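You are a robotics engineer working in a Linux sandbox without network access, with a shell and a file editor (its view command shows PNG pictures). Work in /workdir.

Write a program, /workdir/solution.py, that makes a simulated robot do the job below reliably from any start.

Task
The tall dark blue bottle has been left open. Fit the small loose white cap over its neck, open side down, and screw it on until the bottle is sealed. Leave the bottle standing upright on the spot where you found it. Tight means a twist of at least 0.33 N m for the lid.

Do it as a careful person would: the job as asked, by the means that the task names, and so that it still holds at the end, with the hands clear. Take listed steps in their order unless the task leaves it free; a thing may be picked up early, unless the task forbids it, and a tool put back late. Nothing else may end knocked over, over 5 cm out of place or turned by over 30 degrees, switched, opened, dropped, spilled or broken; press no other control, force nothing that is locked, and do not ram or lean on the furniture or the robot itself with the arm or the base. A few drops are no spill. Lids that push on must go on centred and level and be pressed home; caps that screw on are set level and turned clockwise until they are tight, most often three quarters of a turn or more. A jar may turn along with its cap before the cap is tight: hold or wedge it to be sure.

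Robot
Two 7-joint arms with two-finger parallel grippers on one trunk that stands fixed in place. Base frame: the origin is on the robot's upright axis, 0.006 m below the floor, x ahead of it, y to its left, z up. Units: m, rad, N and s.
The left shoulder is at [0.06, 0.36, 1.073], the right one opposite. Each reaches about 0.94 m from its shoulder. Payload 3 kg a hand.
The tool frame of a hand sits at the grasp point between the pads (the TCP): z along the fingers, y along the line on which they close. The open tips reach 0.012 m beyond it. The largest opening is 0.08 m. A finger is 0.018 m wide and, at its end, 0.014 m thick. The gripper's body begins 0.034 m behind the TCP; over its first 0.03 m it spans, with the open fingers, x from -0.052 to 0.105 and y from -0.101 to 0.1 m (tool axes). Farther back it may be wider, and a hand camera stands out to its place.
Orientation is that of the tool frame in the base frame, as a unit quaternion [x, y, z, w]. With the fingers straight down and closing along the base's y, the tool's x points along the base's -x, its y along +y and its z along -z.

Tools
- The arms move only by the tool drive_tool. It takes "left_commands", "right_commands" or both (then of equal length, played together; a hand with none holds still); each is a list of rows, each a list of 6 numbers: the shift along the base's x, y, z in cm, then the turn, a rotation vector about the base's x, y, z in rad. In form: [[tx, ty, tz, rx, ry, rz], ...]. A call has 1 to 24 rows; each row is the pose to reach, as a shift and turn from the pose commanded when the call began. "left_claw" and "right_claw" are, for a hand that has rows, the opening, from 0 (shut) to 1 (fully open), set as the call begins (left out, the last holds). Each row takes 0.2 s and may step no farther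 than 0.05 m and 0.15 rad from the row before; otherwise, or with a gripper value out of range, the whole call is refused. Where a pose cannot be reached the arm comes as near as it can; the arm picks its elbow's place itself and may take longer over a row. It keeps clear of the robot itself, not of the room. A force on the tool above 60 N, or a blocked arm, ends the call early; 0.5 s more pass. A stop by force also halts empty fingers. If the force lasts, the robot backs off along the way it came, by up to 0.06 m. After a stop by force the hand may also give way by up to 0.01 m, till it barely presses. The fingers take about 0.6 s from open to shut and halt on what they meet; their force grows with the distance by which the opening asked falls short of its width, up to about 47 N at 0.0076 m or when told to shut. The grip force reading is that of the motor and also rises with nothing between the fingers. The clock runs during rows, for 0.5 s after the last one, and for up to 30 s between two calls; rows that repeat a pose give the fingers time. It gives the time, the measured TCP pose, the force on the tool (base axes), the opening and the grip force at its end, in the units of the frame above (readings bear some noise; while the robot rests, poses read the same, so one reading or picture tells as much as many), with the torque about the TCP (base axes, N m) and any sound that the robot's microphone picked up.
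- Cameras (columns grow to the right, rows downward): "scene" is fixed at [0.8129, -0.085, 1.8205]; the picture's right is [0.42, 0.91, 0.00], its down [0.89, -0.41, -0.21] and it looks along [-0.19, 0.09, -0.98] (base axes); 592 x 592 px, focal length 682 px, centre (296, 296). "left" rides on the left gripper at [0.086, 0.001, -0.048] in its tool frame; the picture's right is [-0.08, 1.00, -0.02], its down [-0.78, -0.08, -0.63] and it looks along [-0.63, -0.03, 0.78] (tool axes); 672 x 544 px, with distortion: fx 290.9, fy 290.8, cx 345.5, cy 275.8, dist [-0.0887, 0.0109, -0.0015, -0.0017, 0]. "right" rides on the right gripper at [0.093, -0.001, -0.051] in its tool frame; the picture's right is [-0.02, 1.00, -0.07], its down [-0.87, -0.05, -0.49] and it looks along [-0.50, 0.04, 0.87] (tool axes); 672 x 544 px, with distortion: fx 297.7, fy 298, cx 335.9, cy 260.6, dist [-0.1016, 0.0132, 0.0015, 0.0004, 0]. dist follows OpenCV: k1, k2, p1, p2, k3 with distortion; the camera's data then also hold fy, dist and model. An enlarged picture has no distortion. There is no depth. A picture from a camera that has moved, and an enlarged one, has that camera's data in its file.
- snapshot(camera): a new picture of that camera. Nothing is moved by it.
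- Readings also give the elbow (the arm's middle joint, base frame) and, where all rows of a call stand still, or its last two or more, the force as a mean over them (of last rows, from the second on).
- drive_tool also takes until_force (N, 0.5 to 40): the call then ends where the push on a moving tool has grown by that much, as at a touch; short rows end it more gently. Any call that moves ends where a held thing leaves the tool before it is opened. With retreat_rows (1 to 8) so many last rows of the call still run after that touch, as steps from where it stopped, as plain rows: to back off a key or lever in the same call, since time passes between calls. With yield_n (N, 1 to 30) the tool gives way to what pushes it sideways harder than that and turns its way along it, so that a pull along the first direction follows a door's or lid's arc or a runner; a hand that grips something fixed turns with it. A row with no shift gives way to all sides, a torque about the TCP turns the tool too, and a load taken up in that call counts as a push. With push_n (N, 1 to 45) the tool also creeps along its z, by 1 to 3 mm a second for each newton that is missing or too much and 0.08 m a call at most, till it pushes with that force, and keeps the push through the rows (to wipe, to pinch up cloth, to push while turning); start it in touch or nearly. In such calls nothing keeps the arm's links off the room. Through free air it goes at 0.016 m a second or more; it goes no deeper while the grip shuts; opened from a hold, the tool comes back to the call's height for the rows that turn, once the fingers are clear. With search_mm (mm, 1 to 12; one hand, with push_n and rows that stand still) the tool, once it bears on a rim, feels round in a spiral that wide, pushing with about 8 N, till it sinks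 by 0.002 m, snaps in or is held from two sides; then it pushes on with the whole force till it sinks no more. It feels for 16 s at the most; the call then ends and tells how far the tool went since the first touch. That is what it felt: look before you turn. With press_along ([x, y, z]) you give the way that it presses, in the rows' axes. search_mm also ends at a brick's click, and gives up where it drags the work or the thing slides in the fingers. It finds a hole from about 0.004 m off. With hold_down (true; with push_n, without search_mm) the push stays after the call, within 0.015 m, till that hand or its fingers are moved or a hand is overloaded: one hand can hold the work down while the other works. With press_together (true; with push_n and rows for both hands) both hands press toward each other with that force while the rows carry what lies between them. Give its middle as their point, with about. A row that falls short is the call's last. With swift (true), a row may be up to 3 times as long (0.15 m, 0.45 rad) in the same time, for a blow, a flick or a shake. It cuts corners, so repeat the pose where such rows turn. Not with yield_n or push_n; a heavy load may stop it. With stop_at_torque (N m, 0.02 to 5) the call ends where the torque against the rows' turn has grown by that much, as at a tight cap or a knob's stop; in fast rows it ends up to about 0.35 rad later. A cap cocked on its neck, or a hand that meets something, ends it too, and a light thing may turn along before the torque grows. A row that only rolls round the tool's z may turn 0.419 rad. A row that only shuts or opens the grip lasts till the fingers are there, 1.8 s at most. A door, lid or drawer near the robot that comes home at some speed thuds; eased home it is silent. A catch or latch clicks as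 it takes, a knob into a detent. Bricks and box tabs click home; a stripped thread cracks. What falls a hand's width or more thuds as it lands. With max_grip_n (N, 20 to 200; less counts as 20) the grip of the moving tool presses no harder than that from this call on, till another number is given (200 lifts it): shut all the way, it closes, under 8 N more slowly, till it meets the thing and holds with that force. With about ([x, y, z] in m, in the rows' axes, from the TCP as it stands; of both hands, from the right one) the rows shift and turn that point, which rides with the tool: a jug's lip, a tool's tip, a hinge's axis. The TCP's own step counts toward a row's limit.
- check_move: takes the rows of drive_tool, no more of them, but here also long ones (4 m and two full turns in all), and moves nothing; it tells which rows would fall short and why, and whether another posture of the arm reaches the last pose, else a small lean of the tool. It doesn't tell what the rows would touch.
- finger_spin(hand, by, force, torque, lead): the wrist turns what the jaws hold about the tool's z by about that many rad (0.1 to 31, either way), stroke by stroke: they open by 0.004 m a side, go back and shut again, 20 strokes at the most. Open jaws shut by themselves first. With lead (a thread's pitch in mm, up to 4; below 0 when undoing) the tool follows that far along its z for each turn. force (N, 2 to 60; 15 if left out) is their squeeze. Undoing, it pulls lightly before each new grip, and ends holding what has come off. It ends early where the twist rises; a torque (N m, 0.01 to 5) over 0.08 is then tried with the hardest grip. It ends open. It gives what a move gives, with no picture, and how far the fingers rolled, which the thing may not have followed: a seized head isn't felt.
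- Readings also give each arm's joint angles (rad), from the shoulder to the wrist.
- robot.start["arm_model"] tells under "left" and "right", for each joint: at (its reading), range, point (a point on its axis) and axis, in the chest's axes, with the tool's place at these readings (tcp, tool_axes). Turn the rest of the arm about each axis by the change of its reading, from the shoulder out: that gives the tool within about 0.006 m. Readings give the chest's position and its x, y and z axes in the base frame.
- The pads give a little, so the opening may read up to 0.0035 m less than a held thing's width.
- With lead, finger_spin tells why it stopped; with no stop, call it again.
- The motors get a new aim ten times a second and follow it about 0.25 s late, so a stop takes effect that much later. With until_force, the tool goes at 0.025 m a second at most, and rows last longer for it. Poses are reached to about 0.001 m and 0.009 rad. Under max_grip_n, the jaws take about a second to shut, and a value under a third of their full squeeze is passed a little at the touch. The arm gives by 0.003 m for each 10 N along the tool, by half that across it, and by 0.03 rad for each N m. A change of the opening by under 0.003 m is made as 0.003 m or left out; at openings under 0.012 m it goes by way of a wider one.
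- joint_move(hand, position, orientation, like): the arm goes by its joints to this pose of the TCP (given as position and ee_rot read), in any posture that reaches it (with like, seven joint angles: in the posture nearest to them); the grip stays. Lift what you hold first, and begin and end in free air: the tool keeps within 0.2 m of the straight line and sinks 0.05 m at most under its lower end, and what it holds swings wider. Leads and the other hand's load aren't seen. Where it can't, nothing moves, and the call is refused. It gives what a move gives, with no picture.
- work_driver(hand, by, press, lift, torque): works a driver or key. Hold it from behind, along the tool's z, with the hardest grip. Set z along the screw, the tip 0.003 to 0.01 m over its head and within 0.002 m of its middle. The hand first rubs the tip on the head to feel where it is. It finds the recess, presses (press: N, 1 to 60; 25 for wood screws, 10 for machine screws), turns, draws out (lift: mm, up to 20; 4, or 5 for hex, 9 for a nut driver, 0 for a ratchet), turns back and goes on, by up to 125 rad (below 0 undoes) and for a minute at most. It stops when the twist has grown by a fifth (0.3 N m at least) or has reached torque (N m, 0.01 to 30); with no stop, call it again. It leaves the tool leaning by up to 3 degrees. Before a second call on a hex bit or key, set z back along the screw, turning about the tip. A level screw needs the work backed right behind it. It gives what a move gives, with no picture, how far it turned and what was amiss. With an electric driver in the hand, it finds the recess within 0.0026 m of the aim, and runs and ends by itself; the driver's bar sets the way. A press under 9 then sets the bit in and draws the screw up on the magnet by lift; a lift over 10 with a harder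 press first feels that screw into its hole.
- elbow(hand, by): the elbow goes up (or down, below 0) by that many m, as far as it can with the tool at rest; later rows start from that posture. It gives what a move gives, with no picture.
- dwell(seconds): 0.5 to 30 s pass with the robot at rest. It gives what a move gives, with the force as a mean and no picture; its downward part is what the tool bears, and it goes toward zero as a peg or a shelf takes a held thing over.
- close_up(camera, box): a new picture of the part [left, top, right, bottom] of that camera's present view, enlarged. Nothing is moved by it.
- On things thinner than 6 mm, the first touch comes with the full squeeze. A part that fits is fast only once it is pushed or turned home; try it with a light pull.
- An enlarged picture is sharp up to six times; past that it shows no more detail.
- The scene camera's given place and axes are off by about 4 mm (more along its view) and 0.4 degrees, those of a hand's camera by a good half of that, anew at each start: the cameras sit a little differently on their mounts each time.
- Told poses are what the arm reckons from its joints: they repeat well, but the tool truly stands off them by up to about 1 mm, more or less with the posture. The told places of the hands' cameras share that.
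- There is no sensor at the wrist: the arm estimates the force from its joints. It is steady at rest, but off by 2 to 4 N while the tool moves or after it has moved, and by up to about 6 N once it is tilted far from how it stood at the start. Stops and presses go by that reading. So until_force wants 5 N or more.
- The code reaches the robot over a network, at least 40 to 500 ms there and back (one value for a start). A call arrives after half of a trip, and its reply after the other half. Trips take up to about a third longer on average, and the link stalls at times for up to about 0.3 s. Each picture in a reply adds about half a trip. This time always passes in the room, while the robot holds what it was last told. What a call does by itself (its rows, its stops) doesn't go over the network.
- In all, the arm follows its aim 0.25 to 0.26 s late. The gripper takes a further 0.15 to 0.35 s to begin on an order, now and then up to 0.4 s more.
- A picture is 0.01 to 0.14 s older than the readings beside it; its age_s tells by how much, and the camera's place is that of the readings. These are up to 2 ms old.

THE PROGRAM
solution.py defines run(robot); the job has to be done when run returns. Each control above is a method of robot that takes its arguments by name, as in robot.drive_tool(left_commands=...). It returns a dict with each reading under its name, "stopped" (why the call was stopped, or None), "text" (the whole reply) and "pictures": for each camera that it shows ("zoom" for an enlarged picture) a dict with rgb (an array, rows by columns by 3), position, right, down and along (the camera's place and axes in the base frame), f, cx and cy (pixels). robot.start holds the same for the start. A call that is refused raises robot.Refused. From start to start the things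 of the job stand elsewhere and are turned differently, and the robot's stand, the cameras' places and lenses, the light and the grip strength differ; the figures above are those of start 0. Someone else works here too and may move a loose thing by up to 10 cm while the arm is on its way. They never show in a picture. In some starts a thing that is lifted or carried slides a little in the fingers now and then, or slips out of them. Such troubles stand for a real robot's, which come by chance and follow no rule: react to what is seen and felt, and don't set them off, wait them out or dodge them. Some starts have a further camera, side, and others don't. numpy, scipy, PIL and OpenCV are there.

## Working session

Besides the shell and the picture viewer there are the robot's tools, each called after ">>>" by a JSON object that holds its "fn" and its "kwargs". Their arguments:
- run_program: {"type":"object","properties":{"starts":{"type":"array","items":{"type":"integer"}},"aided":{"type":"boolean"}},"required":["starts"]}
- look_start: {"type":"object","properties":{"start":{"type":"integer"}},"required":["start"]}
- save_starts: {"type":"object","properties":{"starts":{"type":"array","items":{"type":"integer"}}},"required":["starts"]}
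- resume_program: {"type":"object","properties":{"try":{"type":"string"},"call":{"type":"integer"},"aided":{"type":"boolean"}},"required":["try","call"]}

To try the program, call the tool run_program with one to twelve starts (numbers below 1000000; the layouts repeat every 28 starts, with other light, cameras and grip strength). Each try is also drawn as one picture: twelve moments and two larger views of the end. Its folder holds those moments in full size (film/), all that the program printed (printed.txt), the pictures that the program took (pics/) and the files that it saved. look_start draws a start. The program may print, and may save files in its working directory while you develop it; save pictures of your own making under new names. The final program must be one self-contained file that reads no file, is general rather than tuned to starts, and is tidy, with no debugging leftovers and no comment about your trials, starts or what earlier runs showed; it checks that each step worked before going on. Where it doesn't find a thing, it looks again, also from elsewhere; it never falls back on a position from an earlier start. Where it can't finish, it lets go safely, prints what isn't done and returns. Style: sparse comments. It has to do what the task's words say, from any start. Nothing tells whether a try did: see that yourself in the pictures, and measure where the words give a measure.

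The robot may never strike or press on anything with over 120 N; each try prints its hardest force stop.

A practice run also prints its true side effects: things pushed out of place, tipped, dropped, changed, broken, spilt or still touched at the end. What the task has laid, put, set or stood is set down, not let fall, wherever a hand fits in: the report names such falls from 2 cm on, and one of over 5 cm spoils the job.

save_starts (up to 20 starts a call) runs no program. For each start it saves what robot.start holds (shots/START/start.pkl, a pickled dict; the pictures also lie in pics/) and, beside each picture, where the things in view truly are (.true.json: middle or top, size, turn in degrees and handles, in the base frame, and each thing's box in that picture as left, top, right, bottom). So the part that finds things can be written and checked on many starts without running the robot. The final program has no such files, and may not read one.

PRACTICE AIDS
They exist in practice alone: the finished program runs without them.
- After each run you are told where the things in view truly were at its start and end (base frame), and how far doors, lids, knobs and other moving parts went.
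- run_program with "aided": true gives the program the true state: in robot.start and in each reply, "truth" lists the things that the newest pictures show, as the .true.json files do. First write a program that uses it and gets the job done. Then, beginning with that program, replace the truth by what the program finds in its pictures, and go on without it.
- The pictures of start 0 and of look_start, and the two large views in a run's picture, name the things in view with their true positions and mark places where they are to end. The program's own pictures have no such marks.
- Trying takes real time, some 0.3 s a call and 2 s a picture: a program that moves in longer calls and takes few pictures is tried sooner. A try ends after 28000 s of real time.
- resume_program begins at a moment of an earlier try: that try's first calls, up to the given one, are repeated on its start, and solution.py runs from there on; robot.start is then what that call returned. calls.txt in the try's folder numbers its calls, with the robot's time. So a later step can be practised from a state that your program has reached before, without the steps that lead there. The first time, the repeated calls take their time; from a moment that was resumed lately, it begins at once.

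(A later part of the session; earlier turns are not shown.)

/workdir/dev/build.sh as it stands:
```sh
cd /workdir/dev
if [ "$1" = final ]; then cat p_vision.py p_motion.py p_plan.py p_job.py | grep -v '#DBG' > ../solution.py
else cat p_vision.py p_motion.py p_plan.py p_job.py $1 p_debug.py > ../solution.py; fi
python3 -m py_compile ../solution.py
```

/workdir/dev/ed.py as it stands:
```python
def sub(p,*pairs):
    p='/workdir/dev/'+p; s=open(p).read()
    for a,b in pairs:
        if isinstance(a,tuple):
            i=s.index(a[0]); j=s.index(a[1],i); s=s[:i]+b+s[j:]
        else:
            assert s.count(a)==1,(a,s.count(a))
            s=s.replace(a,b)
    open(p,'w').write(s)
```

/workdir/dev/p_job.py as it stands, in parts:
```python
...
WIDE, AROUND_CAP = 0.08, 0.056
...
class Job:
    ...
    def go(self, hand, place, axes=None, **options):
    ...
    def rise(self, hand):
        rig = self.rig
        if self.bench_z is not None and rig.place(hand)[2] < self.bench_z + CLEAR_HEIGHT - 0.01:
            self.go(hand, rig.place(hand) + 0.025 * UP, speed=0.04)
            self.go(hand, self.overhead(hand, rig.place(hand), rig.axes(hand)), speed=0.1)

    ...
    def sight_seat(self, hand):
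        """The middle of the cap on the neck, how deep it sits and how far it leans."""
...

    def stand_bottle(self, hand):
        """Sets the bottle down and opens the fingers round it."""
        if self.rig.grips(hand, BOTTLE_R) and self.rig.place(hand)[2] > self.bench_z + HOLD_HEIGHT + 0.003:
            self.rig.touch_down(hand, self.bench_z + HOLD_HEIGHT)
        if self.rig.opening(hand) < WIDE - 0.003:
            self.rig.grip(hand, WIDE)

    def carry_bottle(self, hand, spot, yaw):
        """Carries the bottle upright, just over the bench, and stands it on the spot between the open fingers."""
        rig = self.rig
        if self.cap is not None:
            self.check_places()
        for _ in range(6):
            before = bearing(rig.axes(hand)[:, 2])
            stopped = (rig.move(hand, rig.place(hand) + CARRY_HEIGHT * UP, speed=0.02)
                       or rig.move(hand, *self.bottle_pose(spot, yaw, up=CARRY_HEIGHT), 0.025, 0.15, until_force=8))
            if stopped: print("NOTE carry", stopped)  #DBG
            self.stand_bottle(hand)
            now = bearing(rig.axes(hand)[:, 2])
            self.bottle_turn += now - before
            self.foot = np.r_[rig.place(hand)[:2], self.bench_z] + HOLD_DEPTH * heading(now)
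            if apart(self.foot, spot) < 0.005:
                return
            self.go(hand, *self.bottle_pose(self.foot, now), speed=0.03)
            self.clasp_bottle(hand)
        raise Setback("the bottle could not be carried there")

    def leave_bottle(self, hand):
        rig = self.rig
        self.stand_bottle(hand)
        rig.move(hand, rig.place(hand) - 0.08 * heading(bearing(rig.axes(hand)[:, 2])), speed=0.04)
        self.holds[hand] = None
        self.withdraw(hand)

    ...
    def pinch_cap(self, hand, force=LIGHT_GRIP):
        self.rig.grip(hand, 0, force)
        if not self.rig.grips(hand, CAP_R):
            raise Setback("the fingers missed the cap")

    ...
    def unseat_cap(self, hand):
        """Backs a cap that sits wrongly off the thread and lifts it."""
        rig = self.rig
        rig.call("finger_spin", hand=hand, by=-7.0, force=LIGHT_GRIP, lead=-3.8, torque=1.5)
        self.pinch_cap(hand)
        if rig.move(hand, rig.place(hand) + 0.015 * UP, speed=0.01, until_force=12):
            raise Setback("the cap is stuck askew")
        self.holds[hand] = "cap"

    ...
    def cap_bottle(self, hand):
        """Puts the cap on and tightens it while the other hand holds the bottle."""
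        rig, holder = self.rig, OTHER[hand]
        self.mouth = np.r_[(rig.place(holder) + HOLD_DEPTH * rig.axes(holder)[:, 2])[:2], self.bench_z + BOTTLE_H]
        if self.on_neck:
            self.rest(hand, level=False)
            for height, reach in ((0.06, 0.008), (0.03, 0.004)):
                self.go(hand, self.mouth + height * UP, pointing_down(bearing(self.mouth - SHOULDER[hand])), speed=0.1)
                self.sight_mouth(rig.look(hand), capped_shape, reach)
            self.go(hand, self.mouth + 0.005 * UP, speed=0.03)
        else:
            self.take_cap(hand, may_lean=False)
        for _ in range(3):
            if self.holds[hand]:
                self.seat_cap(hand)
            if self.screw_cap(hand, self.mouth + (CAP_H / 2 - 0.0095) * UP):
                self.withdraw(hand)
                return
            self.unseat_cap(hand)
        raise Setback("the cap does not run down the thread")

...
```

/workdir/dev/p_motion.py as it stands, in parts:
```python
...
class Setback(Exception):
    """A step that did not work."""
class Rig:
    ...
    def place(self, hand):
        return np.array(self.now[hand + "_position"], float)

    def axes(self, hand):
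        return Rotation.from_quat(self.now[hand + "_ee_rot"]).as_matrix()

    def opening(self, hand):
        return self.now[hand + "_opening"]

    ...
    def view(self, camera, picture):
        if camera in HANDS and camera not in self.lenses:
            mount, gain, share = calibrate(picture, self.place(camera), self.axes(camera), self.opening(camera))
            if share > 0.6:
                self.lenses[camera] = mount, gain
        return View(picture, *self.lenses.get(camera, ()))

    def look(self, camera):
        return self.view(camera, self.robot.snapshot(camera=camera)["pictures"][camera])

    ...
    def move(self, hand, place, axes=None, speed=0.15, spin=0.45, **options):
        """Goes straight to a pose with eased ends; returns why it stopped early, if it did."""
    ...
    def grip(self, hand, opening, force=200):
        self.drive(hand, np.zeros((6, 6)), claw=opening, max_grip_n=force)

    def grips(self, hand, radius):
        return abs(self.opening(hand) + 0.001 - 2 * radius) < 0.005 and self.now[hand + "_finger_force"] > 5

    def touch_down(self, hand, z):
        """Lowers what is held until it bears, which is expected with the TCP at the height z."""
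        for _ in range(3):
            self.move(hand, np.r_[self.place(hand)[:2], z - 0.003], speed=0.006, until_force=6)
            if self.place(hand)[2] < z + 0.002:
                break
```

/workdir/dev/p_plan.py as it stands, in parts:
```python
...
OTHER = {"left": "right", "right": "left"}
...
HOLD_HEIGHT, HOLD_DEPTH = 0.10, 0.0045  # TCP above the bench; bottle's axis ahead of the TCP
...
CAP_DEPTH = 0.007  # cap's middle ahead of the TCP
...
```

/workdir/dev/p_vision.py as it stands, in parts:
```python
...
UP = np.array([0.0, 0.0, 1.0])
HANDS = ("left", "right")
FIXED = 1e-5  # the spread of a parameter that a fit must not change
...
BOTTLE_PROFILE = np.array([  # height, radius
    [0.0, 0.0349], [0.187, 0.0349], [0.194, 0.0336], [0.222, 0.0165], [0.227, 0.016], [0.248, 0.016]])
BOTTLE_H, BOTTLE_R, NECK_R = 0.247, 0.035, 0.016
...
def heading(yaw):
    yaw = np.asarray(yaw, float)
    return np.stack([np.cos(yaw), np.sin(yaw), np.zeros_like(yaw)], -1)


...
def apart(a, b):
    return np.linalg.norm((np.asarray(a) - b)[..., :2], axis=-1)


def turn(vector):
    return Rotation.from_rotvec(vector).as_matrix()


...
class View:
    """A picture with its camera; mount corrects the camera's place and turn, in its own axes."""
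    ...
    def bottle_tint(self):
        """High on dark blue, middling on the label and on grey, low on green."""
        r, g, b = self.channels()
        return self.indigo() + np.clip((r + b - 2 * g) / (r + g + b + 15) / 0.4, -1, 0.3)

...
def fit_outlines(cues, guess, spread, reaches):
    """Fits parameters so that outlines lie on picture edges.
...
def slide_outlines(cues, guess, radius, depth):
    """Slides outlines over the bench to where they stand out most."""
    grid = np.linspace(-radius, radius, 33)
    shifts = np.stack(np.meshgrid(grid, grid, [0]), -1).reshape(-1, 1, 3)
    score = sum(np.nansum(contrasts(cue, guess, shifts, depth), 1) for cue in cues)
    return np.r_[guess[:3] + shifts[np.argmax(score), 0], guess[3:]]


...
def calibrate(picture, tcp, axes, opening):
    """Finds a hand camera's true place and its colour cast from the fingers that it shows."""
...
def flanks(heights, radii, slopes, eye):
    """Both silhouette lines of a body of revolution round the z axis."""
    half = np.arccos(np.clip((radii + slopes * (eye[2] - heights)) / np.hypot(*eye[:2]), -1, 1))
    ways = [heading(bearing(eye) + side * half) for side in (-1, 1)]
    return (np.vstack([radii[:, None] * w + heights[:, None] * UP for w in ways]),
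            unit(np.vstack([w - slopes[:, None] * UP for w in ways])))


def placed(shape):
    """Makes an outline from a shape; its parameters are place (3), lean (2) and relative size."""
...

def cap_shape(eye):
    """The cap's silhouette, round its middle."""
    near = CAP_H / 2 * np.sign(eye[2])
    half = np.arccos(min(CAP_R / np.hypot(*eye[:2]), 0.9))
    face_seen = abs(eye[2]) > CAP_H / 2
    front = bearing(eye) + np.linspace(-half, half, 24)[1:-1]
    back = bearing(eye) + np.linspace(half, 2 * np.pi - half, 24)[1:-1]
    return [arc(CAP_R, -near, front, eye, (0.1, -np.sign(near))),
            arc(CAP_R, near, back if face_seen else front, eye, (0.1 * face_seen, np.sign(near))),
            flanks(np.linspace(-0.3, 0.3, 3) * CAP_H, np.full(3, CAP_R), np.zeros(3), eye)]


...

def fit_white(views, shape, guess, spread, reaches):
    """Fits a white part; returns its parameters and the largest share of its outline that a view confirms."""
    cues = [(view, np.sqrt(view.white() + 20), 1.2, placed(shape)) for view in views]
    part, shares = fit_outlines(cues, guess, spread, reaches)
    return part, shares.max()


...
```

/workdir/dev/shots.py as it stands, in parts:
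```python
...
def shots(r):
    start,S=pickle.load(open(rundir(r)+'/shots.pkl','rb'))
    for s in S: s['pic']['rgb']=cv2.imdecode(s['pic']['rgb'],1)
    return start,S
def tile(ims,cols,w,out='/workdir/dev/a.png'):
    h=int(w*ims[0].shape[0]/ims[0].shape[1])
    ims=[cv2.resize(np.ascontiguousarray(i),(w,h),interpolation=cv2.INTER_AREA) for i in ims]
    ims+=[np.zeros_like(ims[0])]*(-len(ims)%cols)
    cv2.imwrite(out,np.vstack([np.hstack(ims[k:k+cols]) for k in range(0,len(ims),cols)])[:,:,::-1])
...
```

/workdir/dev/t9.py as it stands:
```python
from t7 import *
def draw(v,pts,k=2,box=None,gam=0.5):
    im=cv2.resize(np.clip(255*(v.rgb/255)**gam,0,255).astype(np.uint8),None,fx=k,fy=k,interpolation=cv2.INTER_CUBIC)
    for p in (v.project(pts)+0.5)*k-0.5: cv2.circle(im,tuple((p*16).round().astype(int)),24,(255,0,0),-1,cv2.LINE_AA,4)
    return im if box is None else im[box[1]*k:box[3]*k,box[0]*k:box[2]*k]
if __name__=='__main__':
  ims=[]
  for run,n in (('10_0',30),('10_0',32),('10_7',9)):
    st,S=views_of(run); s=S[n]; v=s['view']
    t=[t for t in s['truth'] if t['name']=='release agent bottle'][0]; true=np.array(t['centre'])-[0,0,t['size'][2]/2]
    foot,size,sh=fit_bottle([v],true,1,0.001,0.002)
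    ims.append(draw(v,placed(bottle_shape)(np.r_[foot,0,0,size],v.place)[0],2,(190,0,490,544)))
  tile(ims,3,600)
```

View /workdir/dev/b.png

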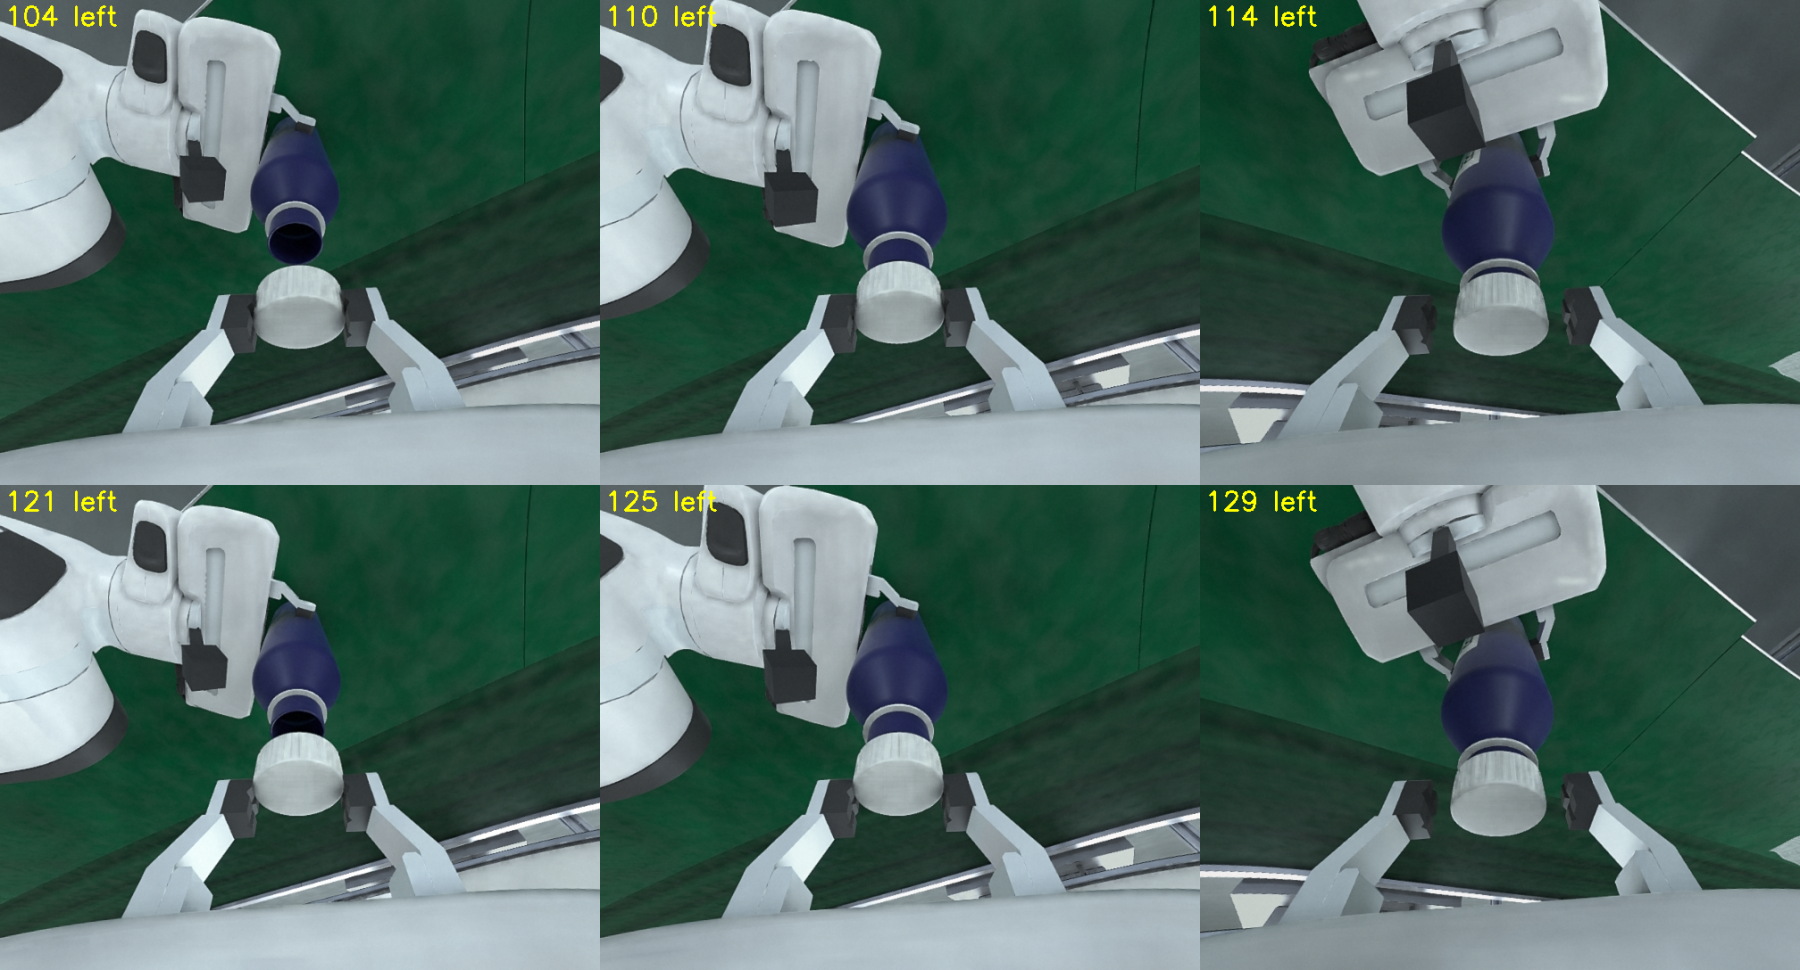

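View /workdir/dev/a.png

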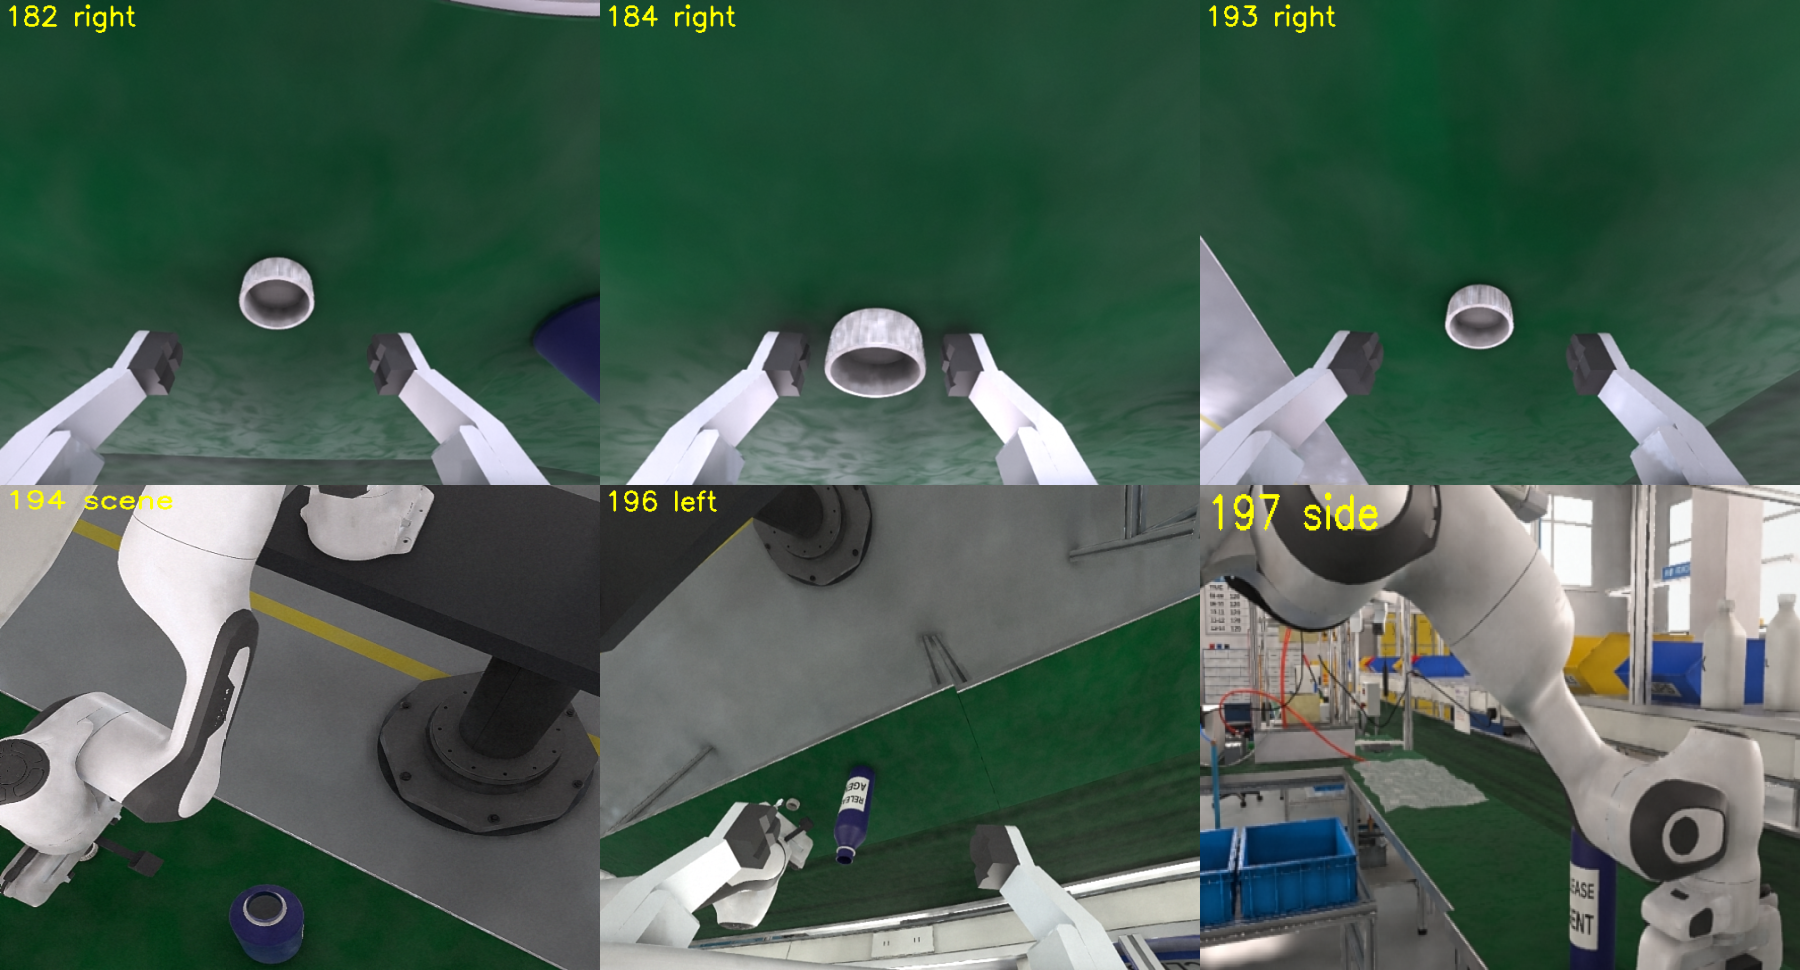

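```bash
cd /workdir; python3 - <<'E'
import sys; sys.path.insert(0,'dev')
from ed import sub
sub('p_vision.py',
('def fit_white(','''def fit_bottle_in_hand(view, foot):
    """The foot and the axis of a bottle that may lean between the fingers."""
    cue = (view, view.bottle_tint(), 0.5, placed(bottle_shape))
    spread = [0.005, 0.005, FIXED, 0.03, 0.03, FIXED]
    bottle, _ = fit_outlines([cue], np.r_[foot, 0, 0, 1], spread, (0.012, 0.005, 0.002))
    return bottle[:3], turn([bottle[3], bottle[4], 0]) @ UP


def fit_white('''))
sub('p_job.py',
(("    def stand_bottle(","    def carry_bottle("),'''    def foot_in_hand(self, hand):
        return np.r_[(self.rig.place(hand) + HOLD_DEPTH * self.rig.axes(hand)[:, 2])[:2], self.bench_z]

    def stand_bottle(self, hand):
        """Sets the bottle down, opens the fingers and follows it until it leans on no part of the hand."""
        rig = self.rig
        held = rig.grips(hand, BOTTLE_R)
        if held and rig.place(hand)[2] > self.bench_z + HOLD_HEIGHT + 0.003:
            rig.touch_down(hand, self.bench_z + HOLD_HEIGHT)
        if rig.opening(hand) < WIDE - 0.003:
            rig.grip(hand, WIDE)
        for _ in range(8 * held):
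            foot, axis = fit_bottle_in_hand(rig.look(hand), self.foot_in_hand(hand))
            offset = (foot + HOLD_HEIGHT * axis - self.foot_in_hand(hand)) * [1, 1, 0]
            print("NOTE in hand" if np.linalg.norm(offset) >= 0.003 else "in hand", offset @ rig.axes(hand) * 1000, np.degrees(axis @ rig.axes(hand))[1:])  #DBG
            if not 0.003 < np.linalg.norm(offset) < 0.02:
                break
            rig.move(hand, rig.place(hand) + offset, speed=0.01)

'''),
('''            self.foot = np.r_[rig.place(hand)[:2], self.bench_z] + HOLD_DEPTH * heading(now)
''','''            self.foot = self.foot_in_hand(hand)
'''),
('''        rig, holder = self.rig, OTHER[hand]
        self.mouth = np.r_[(rig.place(holder) + HOLD_DEPTH * rig.axes(holder)[:, 2])[:2], self.bench_z + BOTTLE_H]
''','''        rig = self.rig
        self.mouth = self.foot_in_hand(OTHER[hand]) + BOTTLE_H * UP
'''),
('''lead=-3.8, torque=1.5)
        self.pinch_cap(hand)
''','''lead=-3.8, torque=1.5)
        self.go(hand, self.sight_seat(hand)[0] + CAP_DEPTH * UP, speed=0.02, claw=AROUND_CAP)
        self.pinch_cap(hand)
'''))
E
cat > dev/x_probe.py <<'E'


def run(robot):
    job = Job(robot); rig = job.rig; hand = "left"
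    rig.lenses["left"] = (np.zeros(6), 1.0)
    job.bench_z = 0.7357; job.foot = job.foot_in_hand(hand); job.holds[hand] = "bottle"
    job.leave_bottle(hand)
    rig.look("right")
E
sh dev/build.sh x_probe.py
```

```text
(no output)
```

>>> {"fn": "resume_program", "kwargs": {"try": "015_start109", "call": 82, "aided": true}}

```text
start 109: the program ran to its end; ended at 190 s after 13 calls; force stops 0; side effects: none; picture: runs/017_start109/film.png
truly, at the start (base frame, m): release agent bottle middle [0.737, 0.113, 0.86], turned 115.0 degrees
truly, at the end (base frame, m): release agent bottle middle [0.74, 0.121, 0.86], turned 114.0 degrees
NOTE in hand [ 0.     -5.8055 -0.2689] [2.6905 0.2061]
NOTE in hand [ 0.     -4.9769 -0.7761] [-0.0498  0.0552]
cpu 0.7
```

```bash
cd /workdir; cut -c1-170 runs/017_start109/log.txt
```

```text
  #1 t=175.3 drive_tool {'max_grip_n': 200, 'left_claw': 1.0} L [0.7334, 0.1152, 0.8369] F[0.4, 1.5, 1.0] T[0.14, 0.15, 0.07] o=0.0802 g=0.4 q=[-0.7,1.3,1.0,1.8,2.3,0.7,-
  #2 snap left [([0.737, 0.117, 0.861], 114.0, 3)]
NOTE in hand [ 0.     -5.8055 -0.2689] [2.6905 0.2061]
  #3 t=177.8 drive_tool  L [0.7373, 0.119, 0.8374] F[1.1, -0.1, 0.7] T[0.1, 0.03, 0.18] o=0.0802 g=0.1 q=[-0.7,1.3,1.0,1.8,2.3,0.7,-0.4] 
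  #4 snap left [([0.74, 0.121, 0.86], 114.0, 0)]
NOTE in hand [ 0.     -4.9769 -0.7761] [-0.0498  0.0552]
  #5 t=180.3 drive_tool  L [0.739, 0.1244, 0.8374] F[0.9, 0.6, -0.6] T[0.03, -0.03, -0.01] o=0.0802 g=0.0 q=[-0.7,1.3,1.0,1.8,2.3,0.7,-0.4] 
  #6 snap left [([0.74, 0.121, 0.86], 114.0, 0)]
in hand [0.     0.1841 0.8464] [0.1006 0.2259]
  #7 t=184.2 drive_tool  L [0.6763, 0.1735, 0.8369] F[1.2, 1.7, -0.4] T[0.01, -0.02, -0.01] o=0.0802 g=0.0 q=[-0.9,1.2,1.0,2.1,2.2,0.8,-0.4] 
  #8 t=187.0 drive_tool  L [0.6603, 0.1852, 1.0572] F[0.7, 0.6, -0.4] T[-0.07, -0.02, 0.1] o=0.0802 g=0.1 q=[-1.2,0.8,1.5,2.2,2.5,0.5,-0.3] 
  #9 t=189.3 drive_tool  L [0.6087, 0.2493, 1.1732] F[1.4, 1.6, 0.7] T[0.03, 0.09, -0.12] o=0.0802 g=0.1 q=[-1.6,0.9,1.9,2.3,2.5,0.2,-0.2] 
  #10 snap right [([0.74, 0.121, 0.86], 114.0, 0)]
```

```bash
cd /workdir; cat > dev/t23.py <<'E'
from t9 import *
ims=[]
for run,ns in (('15_115',(120,156)),('15_110',(40,)),('12_18',(40,))):
    st,S=shots(run)
    L={}
    for h in HANDS:
        m,g,_=calibrate(st['pictures'][h],np.array(st[h+'_position']),Rotation.from_quat(st[h+'_ee_rot']).as_matrix(),st[h+'_opening']); L[h]=(m,g)
    for s in S:
        if s['n'] not in ns: continue
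        h=s['cam']
        ax=Rotation.from_quat(s['now'][h+'_ee_rot']).as_matrix(); p=np.array(s['now'][h+'_position'])
        v=View(s['pic'],*L[h]); foot=np.r_[(p+0.0045*ax[:,2])[:2],p[2]-0.1]
        b,a=fit_bottle_in_hand(v,foot)
        print(run,s['n'],(b+0.1*a-p)@ax*1000,np.degrees(a@ax)[1:])
        ims.append(draw(v,placed(bottle_shape)(np.r_[b,np.cross(UP,a)[:2],1],v.place)[0],1))
        ims.append(np.dstack([np.clip((v.bottle_tint()+1.3)/2.6*255,0,255).astype(np.uint8)]*3))
tile(ims,4,450)
E
cd dev; python3 t23.py
```

```text
15_115 120 [-0.1194 -3.6866  6.8084] [2.1314 1.8177]
15_115 156 [0.0019 0.7475 3.3927] [-0.1438  0.242 ]
15_110 40 [-0.0356  1.9139  5.5287] [-0.992 -0.796]
12_18 40 [-0.1181 -2.7375  7.829 ] [ 1.6159 -1.7011]
```

View /workdir/dev/a.png

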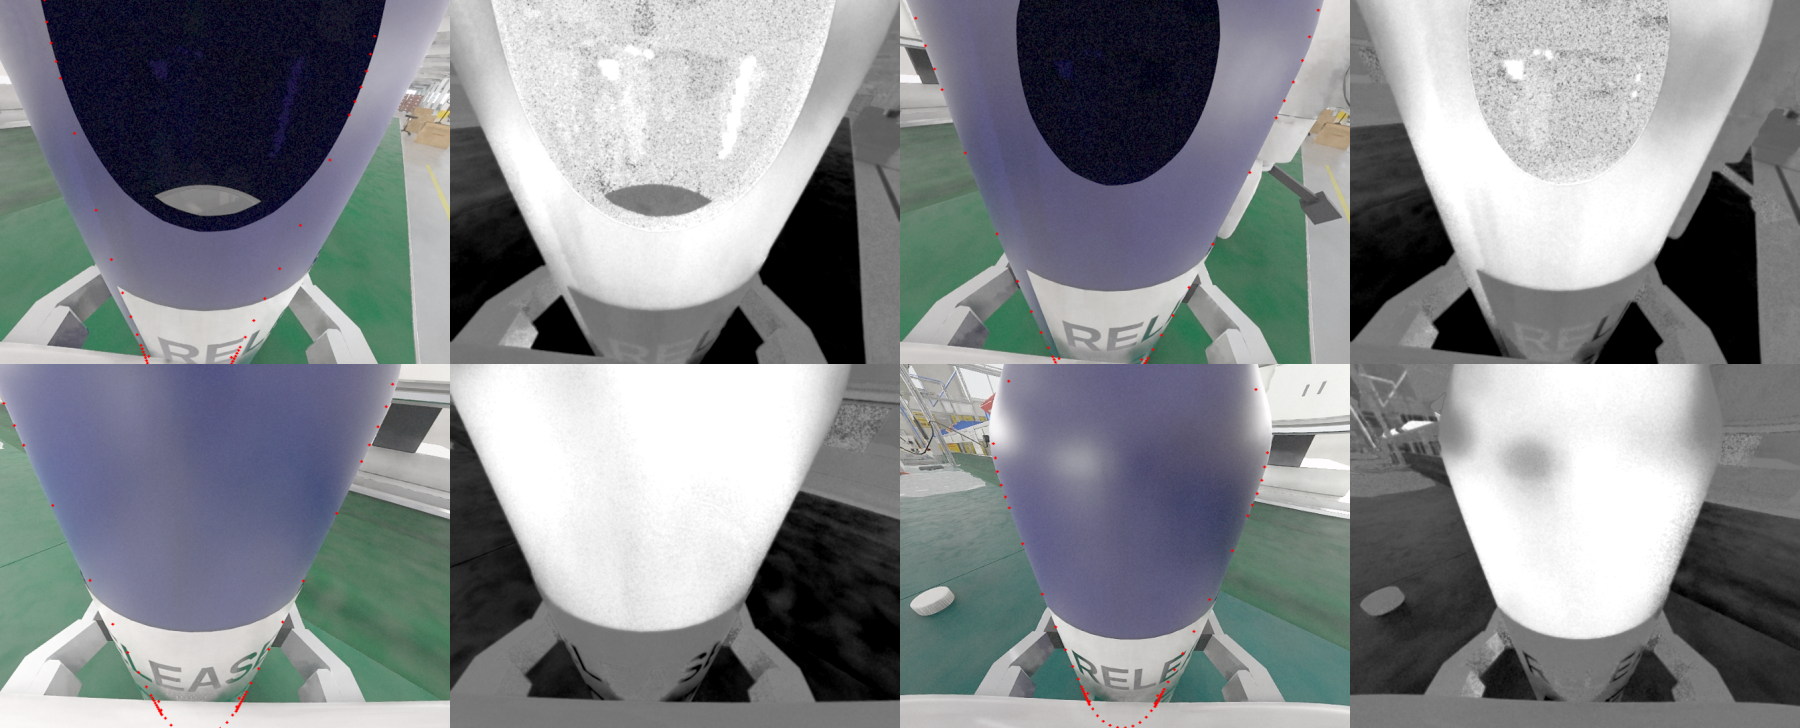

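```bash
cd /workdir; python3 - <<'E'
import sys; sys.path.insert(0,'dev')
from ed import sub
sub('p_vision.py',
(('def fit_bottle_in_hand(','def fit_white('),'''def fit_bottle_in_hand(view, waist):
    """Where the axis of a bottle that may lean passes between the fingers, and the share confirmed."""
    cue = (view, view.bottle_tint(), 0.4, placed(waist_shape))
    guess = slide_outlines([cue], np.r_[waist, 0, 0, 1], 0.009, 0.003)
    bottle, shares = fit_outlines([cue], guess, [0.004, 0.004, FIXED, 0.03, 0.03, FIXED], (0.006, 0.003, 0.0015))
    return bottle[:3], shares[0]


'''),
('def cap_shape(eye):','''def waist_shape(eye):
    """The straight part of the bottle, round its middle."""
    return [flanks(np.linspace(-0.06, 0.075, 40), np.full(40, BOTTLE_PROFILE[0, 1]), np.zeros(40), eye)]


def cap_shape(eye):'''))
E
cat > dev/t20.py <<'E'
from t9 import *
ims=[];E=[]
for run in ['16_109','17_109','12_1','12_10','12_11','12_12','12_14','12_15','12_16','12_17','12_18','12_20','12_21','12_22','11_13','11_3','11_6']+['15_%d'%k for k in range(107,119)]:
    st,S=shots(run)
    if run in('16_109','17_109'):
        st,_=shots('15_109')
    L={}
    for h in HANDS:
        m,g,_=calibrate(st['pictures'][h],np.array(st[h+'_position']),Rotation.from_quat(st[h+'_ee_rot']).as_matrix(),st[h+'_opening']); L[h]=(m,g)
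    for s in S[:120]:
        h=s['cam']
        if h not in HANDS: continue
        ax=Rotation.from_quat(s['now'][h+'_ee_rot']).as_matrix(); p=np.array(s['now'][h+'_position'])
        t=[t for t in s['truth'] or [] if t['name']=='release agent bottle']
        if abs(ax[2,2])>.3: continue
        if t: c=np.array(t[0]['centre'])
        elif s['now'][h+'_opening']<0.075: c=p+0.0035*ax[:,2]
        else: continue
        if apart(c,p)>0.02: continue
        v=View(s['pic'],*L[h])
        w,sh=fit_bottle_in_hand(v,p+0.0045*ax[:,2])
        w2,_=fit_bottle_in_hand(v,p+0.0045*ax[:,2]+0.005*ax[:,1])
        e=(w-c)@ax*1000; E.append(np.r_[e[1:],((w2-c)@ax*1000)[1:],sh])
        if np.abs(E[-1][:4]).max()>1.3 or sh<0.4: print(run,s['n'],'fit',((w-p)@ax*1000)[1:],'true',((c-p)@ax*1000)[1:],E[-1])
E=np.array(E);print(len(E),E.mean(0),E.std(0),E.min(0),E.max(0))
E
cd dev; python3 t20.py
```

```text
16_109 1 fit [-0.035   1.3972] true [1.9816 1.5066] [-2.0167 -0.1094 -2.0322 -0.0907  0.6875]
16_109 9 fit [-5.8909 12.9857] true [-4.2783 12.9796] [-1.6126  0.0061 -1.6126  0.0052  0.7875]
12_1 138 fit [ 5.484  10.2667] true [0.2775 3.6851] [5.2065 6.5816 5.2035 6.588  0.6375]
12_1 237 fit [ 6.0983 11.1098] true [0.5407 4.4562] [5.5576 6.6537 5.5503 6.657  0.6125]
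12_1 341 fit [5.0553 9.044 ] true [0.3603 3.1246] [4.695  5.9194 4.6886 5.9049 0.7   ]
12_1 347 fit [5.0262 9.035 ] true [0.4483 3.159 ] [4.5779 5.876  4.5789 5.8764 0.7125]
12_10 43 fit [-0.5295  4.3392] true [0.2141 3.1312] [-0.7436  1.208   0.1166  0.2672  0.3625]
12_11 41 fit [-0.0583  3.8885] true [-0.503   4.0021] [ 0.4447 -0.1136 -0.7693  1.0951  0.35  ]
12_12 16 fit [-1.6459  4.1999] true [0.0023 2.7586] [-1.6483  1.4413 -1.8345  1.2754  0.35  ]
12_12 100 fit [-0.3614  5.0889] true [-0.536   3.3634] [0.1746 1.7255 0.1495 1.7341 0.3125]
12_12 141 fit [-0.66    5.7217] true [0.002  3.9364] [-0.6619  1.7854 -0.7025  1.7966  0.35  ]
12_16 42 fit [1.5368 5.6589] true [-0.0462  4.6276] [1.583  1.0313 1.5328 1.2589 0.3625]
12_18 40 fit [-2.0112  6.8634] true [-0.2538  4.6313] [-1.7575  2.2321 -2.047   2.61    0.5375]
11_6 16 fit [-1.6031  5.7793] true [-0.9647  4.1689] [-0.6383  1.6104 -0.5937  1.5372  0.5125]
15_110 40 fit [0.459  6.7192] true [-0.   3.5] [0.459  3.2192 0.44   3.212  0.375 ]
15_113 16 fit [-0.8307  4.2529] true [-0.   3.5] [-0.8307  0.7529 -0.5896  0.9678  0.35  ]
15_115 120 fit [0.5035 0.1513] true [-0.   3.5] [ 0.5035 -3.3487  0.5035 -3.3488  0.625 ]
15_117 15 fit [0.3082 2.135 ] true [0.  3.5] [ 0.3082 -1.365   0.3038 -1.3715  0.4625]
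15_117 52 fit [0.1475 2.2023] true [-0.   3.5] [ 0.1475 -1.2977  0.1351 -1.327   0.6875]
53 [0.2801 0.5642 0.2688 0.5784 0.5922] [1.54   1.9047 1.5481 1.9091 0.1338] [-2.0167 -3.3487 -2.047  -3.3488  0.3125] [5.5576 6.6537 5.5503 6.657  0.7875]
```

```bash
cd /workdir; python3 - <<'E'
import sys; sys.path.insert(0,'dev')
from ed import sub
sub('p_vision.py',
('''    cue = (view, view.bottle_tint(), 0.4, placed(waist_shape))
''','''    cue = (view, np.minimum(view.bottle_tint(), 0.4), 0.3, placed(waist_shape))
'''))
E
cd dev; python3 t20.py; sed -i 's/np.minimum(view.bottle_tint(), 0.4), 0.3/np.minimum(view.bottle_tint(), 0.1), 0.3/' p_vision.py; python3 t20.py
```

```text
16_109 1 fit [-0.0406  1.3889] true [1.9816 1.5066] [-2.0222 -0.1177 -2.0221 -0.1181  0.6625]
16_109 9 fit [-5.8687 12.9092] true [-4.2783 12.9796] [-1.5904 -0.0704 -1.5904 -0.0711  0.825 ]
12_1 138 fit [3.4556 7.7377] true [0.2775 3.6851] [ 3.1781  4.0526 -0.2722 -0.1174  0.4625]
12_1 341 fit [3.3159 6.8837] true [0.3603 3.1246] [2.9556 3.7591 2.9396 3.7501 0.5125]
12_1 347 fit [-0.2979  2.6117] true [0.4483 3.159 ] [-0.7462 -0.5474  2.6634  3.4959  0.5625]
12_12 16 fit [-0.8726  5.0633] true [0.0023 2.7586] [-0.875   2.3047 -1.4465  1.2192  0.4   ]
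12_12 100 fit [-0.6473  5.4731] true [-0.536   3.3634] [-0.1113  2.1097 -0.065   2.1038  0.4   ]
12_12 141 fit [-0.7078  5.7322] true [0.002  3.9364] [-0.7097  1.7958 -0.6969  1.7899  0.4375]
12_16 42 fit [1.4912 6.0892] true [-0.0462  4.6276] [1.5374 1.4616 1.4791 1.4777 0.4375]
12_18 40 fit [-1.2189  5.7999] true [-0.2538  4.6313] [-0.9651  1.1687 -1.1135  1.3534  0.6   ]
11_6 16 fit [-1.5791  5.594 ] true [-0.9647  4.1689] [-0.6143  1.4251 -0.553   1.3732  0.5125]
15_110 40 fit [0.4909 6.7941] true [-0.   3.5] [0.4909 3.2941 0.6242 3.0716 0.3875]
15_115 120 fit [0.5254 0.1342] true [-0.   3.5] [ 0.5254 -3.3658  0.5088 -3.3515  0.625 ]
15_117 15 fit [0.252 2.061] true [0.  3.5] [ 0.252  -1.439   0.2492 -1.4318  0.5125]
15_117 52 fit [0.1285 2.1662] true [-0.   3.5] [ 0.1285 -1.3338  0.1155 -1.3355  0.7125]
53 [0.0276 0.1976 0.0264 0.1551 0.6175] [0.916  1.2602 0.8856 1.179  0.1149] [-2.0222 -3.3658 -2.0221 -3.3515  0.3875] [3.1781 4.0526 2.9396 3.7501 0.825 ]
16_109 1 fit [-0.043   1.3675] true [1.9816 1.5066] [-2.0247 -0.1391 -2.017  -0.1402  0.6625]
16_109 9 fit [-5.8532 12.8479] true [-4.2783 12.9796] [-1.5749 -0.1318 -1.5738 -0.1227  0.85  ]
12_12 16 fit [-1.6822  4.1589] true [0.0023 2.7586] [-1.6845  1.4003 -1.6706  1.4201  0.45  ]
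12_12 100 fit [-0.355   5.0914] true [-0.536   3.3634] [ 0.1809  1.7279 -0.0615  2.053   0.35  ]
12_12 141 fit [-0.7228  5.7103] true [0.002  3.9364] [-0.7248  1.7739 -0.6899  1.6945  0.425 ]
12_16 42 fit [1.3207 6.1827] true [-0.0462  4.6276] [1.3668 1.5552 1.3853 1.5199 0.325 ]
15_110 40 fit [1.8637 5.2427] true [-0.   3.5] [1.8637 1.7427 1.7909 1.7943 0.5125]
15_115 120 fit [0.5215 0.1315] true [-0.   3.5] [ 0.5215 -3.3685  0.5036 -3.3532  0.6125]
15_117 15 fit [0.2334 2.095 ] true [0.  3.5] [ 0.2334 -1.405   0.2339 -1.4052  0.5625]
15_117 52 fit [0.1078 2.1419] true [-0.   3.5] [ 0.1078 -1.3581  0.1083 -1.3574  0.725 ]
53 [-0.0466 -0.1052 -0.0528 -0.0977  0.6101] [0.7617 0.8776 0.7571 0.8911 0.1096] [-2.0247 -3.3685 -2.017  -3.3532  0.325 ] [1.8637 1.7739 1.7909 2.053  0.85  ]
```

```bash
cd /workdir; python3 - <<'E'
import sys; sys.path.insert(0,'dev')
from ed import sub
sub('p_job.py',
(("        for _ in range(8 * held):","    def carry_bottle("),'''        for _ in range(5 if held else 0):
            expected = self.foot_in_hand(hand) + HOLD_HEIGHT * UP
            waist, share = fit_bottle_in_hand(rig.look(hand), expected)
            print("NOTE in hand" if apart(waist, expected) >= 0.0033 or share < 0.25 else "in hand", (waist - expected) @ rig.axes(hand) * 1000, share)  #DBG
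            if share < 0.25 or apart(waist, expected) < 0.0033:
                break
            rig.move(hand, rig.place(hand) + waist - expected, speed=0.01)

'''),
("if apart(self.foot, spot) < 0.005:","if apart(self.foot, spot) < 0.007:"))
E
cat > dev/x_neck.py <<'E'


_stroke = Job.stroke
def stroke(self, *a, **k):
    r = _stroke(self, *a, **k)
    self.n = getattr(self, "n", 0) + 1
    if self.n == 1: raise Setback("injected")
    return r
Job.stroke = stroke
E
sh dev/build.sh x_neck.py
```

```text
(no output)
```

>>> {"fn": "run_program", "kwargs": {"starts": [23,24,25,26], "aided": true}}

```text
start 23: the program ran to its end; ended at 348 s after 166 calls; force stops 0; side effects: none; picture: runs/018_start23/film.png
truly, at the start (base frame, m): release agent bottle middle [0.655, 0.655, 0.869], turned 98.0 degrees
truly, at the end (base frame, m): release agent bottle middle [0.655, 0.655, 0.869], turned 98.0 degrees
sunk 0.0089 1
Setback: injected
NOTE stroke 200 [0.1  0.43 0.65] idle 0.04
NOTE depth 12.7 lean 0.7
Done: the cap is tight and the bottle stands where it was found.
cpu 8.0

start 24: the program ran to its end; ended at 317 s after 179 calls; force stops 0; side effects: none; picture: runs/018_start24/film.png
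truly, at the start (base frame, m): release agent bottle middle [0.806, -0.007, 0.864], turned 113.0 degrees
truly, at the end (base frame, m): release agent bottle middle [0.807, -0.007, 0.864], turned 122.0 degrees
NOTE carry stopped in row 10 ( .. the force on the tool changed by as much as was asked; the commanded pose now lies on the row's line, as far along as the tool got
NOTE carry stopped in row 4 (l .. the force on the tool changed by as much as was asked; the commanded pose now lies on the row's line, as far along as the tool got
NOTE in hand [-0.0037  0.5322 -3.4509] 0.5
sunk 0.0081 3
Setback: injected
NOTE stroke 200 [0.12 0.29 0.62] idle -0.18
NOTE depth 11.9 lean 0.5
Done: the cap is tight and the bottle stands where it was found.
cpu 10.1

start 25: the program ran to its end; ended at 274 s after 130 calls; force stops 0; side effects: none; picture: runs/018_start25/film.png
truly, at the start (base frame, m): release agent bottle middle [0.737, 0.112, 0.86], turned 115.0 degrees
truly, at the end (base frame, m): release agent bottle middle [0.738, 0.11, 0.86], turned 115.0 degrees
sunk 0.0093 3
Setback: injected
NOTE stroke 200 [0.2  0.43 0.61 0.81] idle -0.1
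NOTE depth 12.4 lean 0.2
Done: the cap is tight and the bottle stands where it was found.
cpu 7.1

start 26: the program ran to its end; ended at 337 s after 188 calls; force stops 0; side effects: none; picture: runs/018_start26/film.png
truly, at the start (base frame, m): release agent bottle middle [0.907, -0.129, 0.875], turned -67.0 degrees
truly, at the end (base frame, m): release agent bottle middle [0.906, -0.128, 0.875], turned -68.0 degrees
sunk 0.0085 1
Setback: injected
NOTE stroke 200 [0.13 0.29 0.48 0.67] idle -0.05
NOTE depth 12.4 lean 0.3
Done: the cap is tight and the bottle stands where it was found.
cpu 10.2
```

```bash
cd /workdir; cat > dev/x_edge.py <<'E'


_hollow, _rock = shows_hollow, Job.rock_cap
FAKE = [True]
def shows_hollow(*a): return FAKE[0] or _hollow(*a)
def rock_cap(self, *a):
    _rock(self, *a)
    if FAKE[0]:
        FAKE[0] = self.upturned = False
        raise Setback("injected")
Job.rock_cap = rock_cap
E
sh dev/build.sh x_edge.py
```

```text
(no output)
```

>>> {"fn": "run_program", "kwargs": {"starts": [27,28,30,32], "aided": true}}

```text
start 27: the program ran to its end; ended at 451 s after 250 calls; force stops 0; side effects: none; picture: runs/019_start27/film.png
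truly, at the start (base frame, m): release agent bottle middle [0.852, -0.043, 0.871], turned -77.0 degrees
truly, at the end (base frame, m): release agent bottle middle [0.852, -0.045, 0.871], turned -77.0 degrees
Setback: the cap lies the other way up
Setback: injected
NOTE edge 0.3 [ 0.7775 -0.3184  0.7666] [ 0.0631 -0.998   0.    ] 0.86
Setback: the cap stood on its edge
sunk 0.0091 2
NOTE stroke 200 [0.08 0.3  0.53 0.7 ] idle -0.08
NOTE depth 12.5 lean 0.2
Done: the cap is tight and the bottle stands where it was found.
cpu 16.9

start 28: the program ran to its end; ended at 479 s after 222 calls; force stops 0; side effects: none; picture: runs/019_start28/film.png
truly, at the start (base frame, m): release agent bottle middle [0.83, -0.175, 0.875], turned 24.0 degrees
truly, at the end (base frame, m): release agent bottle middle [0.83, -0.174, 0.875], turned 22.0 degrees
Setback: the cap lies the other way up
Setback: injected
NOTE edge 0.3 [0.786  0.2279 0.7706] [-0.1531 -0.9882  0.    ] 0.98
Setback: the cap stood on its edge
sunk 0.0091 3
NOTE stroke 200 [0.17 0.26 0.47 0.57 0.64] idle -0.04
NOTE depth 12.2 lean 0.3
Done: the cap is tight and the bottle stands where it was found.
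cpu 14.0

start 30: the program ran to its end; ended at 372 s after 196 calls; force stops 0; side effects: none; picture: runs/019_start30/film.png
truly, at the start (base frame, m): release agent bottle middle [0.799, 0.021, 0.868], turned 27.0 degrees
truly, at the end (base frame, m): release agent bottle middle [0.801, 0.021, 0.868], turned 28.0 degrees
Setback: the cap lies the other way up
Setback: injected
NOTE edge 0.36 [0.6997 0.2485 0.7648] [0.2005 0.9797 0.    ] 0.94
Setback: the cap stood on its edge
sunk 0.0089 1
NOTE stroke 200 [0.15 0.3  0.36 0.51 0.6  0.6  0.56 0.55 0.68] idle 0.11
NOTE depth 12.2 lean 0.3
Done: the cap is tight and the bottle stands where it was found.
cpu 13.1

start 32: the program ran to its end; ended at 647 s after 361 calls; force stops 0; side effects: none; picture: runs/019_start32/film.png
truly, at the start (base frame, m): release agent bottle middle [0.801, 0.058, 0.873], turned 46.0 degrees
truly, at the end (base frame, m): release agent bottle middle [0.801, 0.057, 0.873], turned 43.0 degrees
NOTE in hand [-0.0227 -4.8699 -0.4317] 0.65
NOTE in hand [-0.0191 -3.6752  0.0275] 0.6875
NOTE in hand [ 0.0012 -5.0148 -1.0274] 0.7
Setback: the cap lies the other way up
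Setback: injected
NOTE edge 0.28 [ 0.7366 -0.1482  0.769 ] [ 0.2958 -0.9553  0.    ] 0.96
Setback: the cap stood on its edge
NOTE in hand [-0.      5.2972 -0.7552] 0.5375
Setback: the right hand did not get there: stopped in row 6 (right hand): the held thing left the tool; the commanded pose is now the measured one
Setback: the cap lies the other way up
sunk -0.0002 3
sunk 0.0001 4
sunk 0.0092 5
NOTE stroke 200 [0.15 0.36 0.68] idle 0.18
NOTE depth 12.2 lean 0.7
Done: the cap is tight and the bottle stands where it was found.
cpu 20.8
```

```bash
cd /workdir; grep -il "crack" runs/*/*.txt; grep -oh "heard: [a-z ,]*" runs/*/*.txt | sort | uniq -c; grep -h "^stroke 20" runs/01[0-9]*/log.txt | sed 's/.*\[//; s/\].*//' | awk '{print $NF}' | sort -n | tail -22 | tr '\n' ' '; grep -n "NOTE stroke" -B6 runs/015_start111/log.txt | cut -c1-150
```

```text
     15 heard: thud
0.5 0.54 0.54 0.54 0.56 0.57 0.57 0.62 0.64 0.64 0.66 0.67 0.68 0.69 0.72 0.82 0.83 0.87 0.91 0.92 0.97 1.1 162-seat [ 0.7711 -0.1188  0.9911 -0.0033 -0.0124  1.002 ] 0.8 0.9952899883354778 1.0 depth 0.011944921583442923
163-  #121 t=248.9 drive_tool {'max_grip_n': 200, 'right_claw': 0.0} R [0.7714, -0.119, 0.9983] F[-0.9, 0.2, 1.0] T[-0.04, -0.02, 0.15] o=0.0364 g=67.
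164-  #122 t=250.5 drive_tool  R [0.7714, -0.1191, 0.9983] F[-1.1, -0.2, 1.1] T[-0.05, -0.03, 0.26] o=0.0364 g=66.9 q=[0.2,0.7,0.2,1.2,-0.1,1.2,-0.2] 
165-  #123 t=252.1 drive_tool  R [0.7713, -0.1192, 0.9983] F[-1.3, -0.5, 1.1] T[0.02, -0.01, 0.6] o=0.0364 g=66.4 q=[0.2,0.7,0.2,1.2,-0.1,1.2,-0.2] 
166-  #124 t=253.7 drive_tool  R [0.7711, -0.1193, 0.9983] F[-1.6, -0.6, 1.3] T[0.01, 0.07, 0.8] o=0.0364 g=66.9 q=[0.2,0.7,0.2,1.2,-0.1,1.2,-0.2] 
167-  #125 t=255.3 drive_tool  R [0.7709, -0.1193, 0.9983] F[-1.6, -0.2, 1.0] T[-0.04, 0.06, 1.05] o=0.0364 g=66.6 q=[0.2,0.7,0.2,1.2,-0.1,1.2,-0.2] 
168:NOTE stroke 200 [0.1  0.42 0.61 0.88] idle 0.37
```

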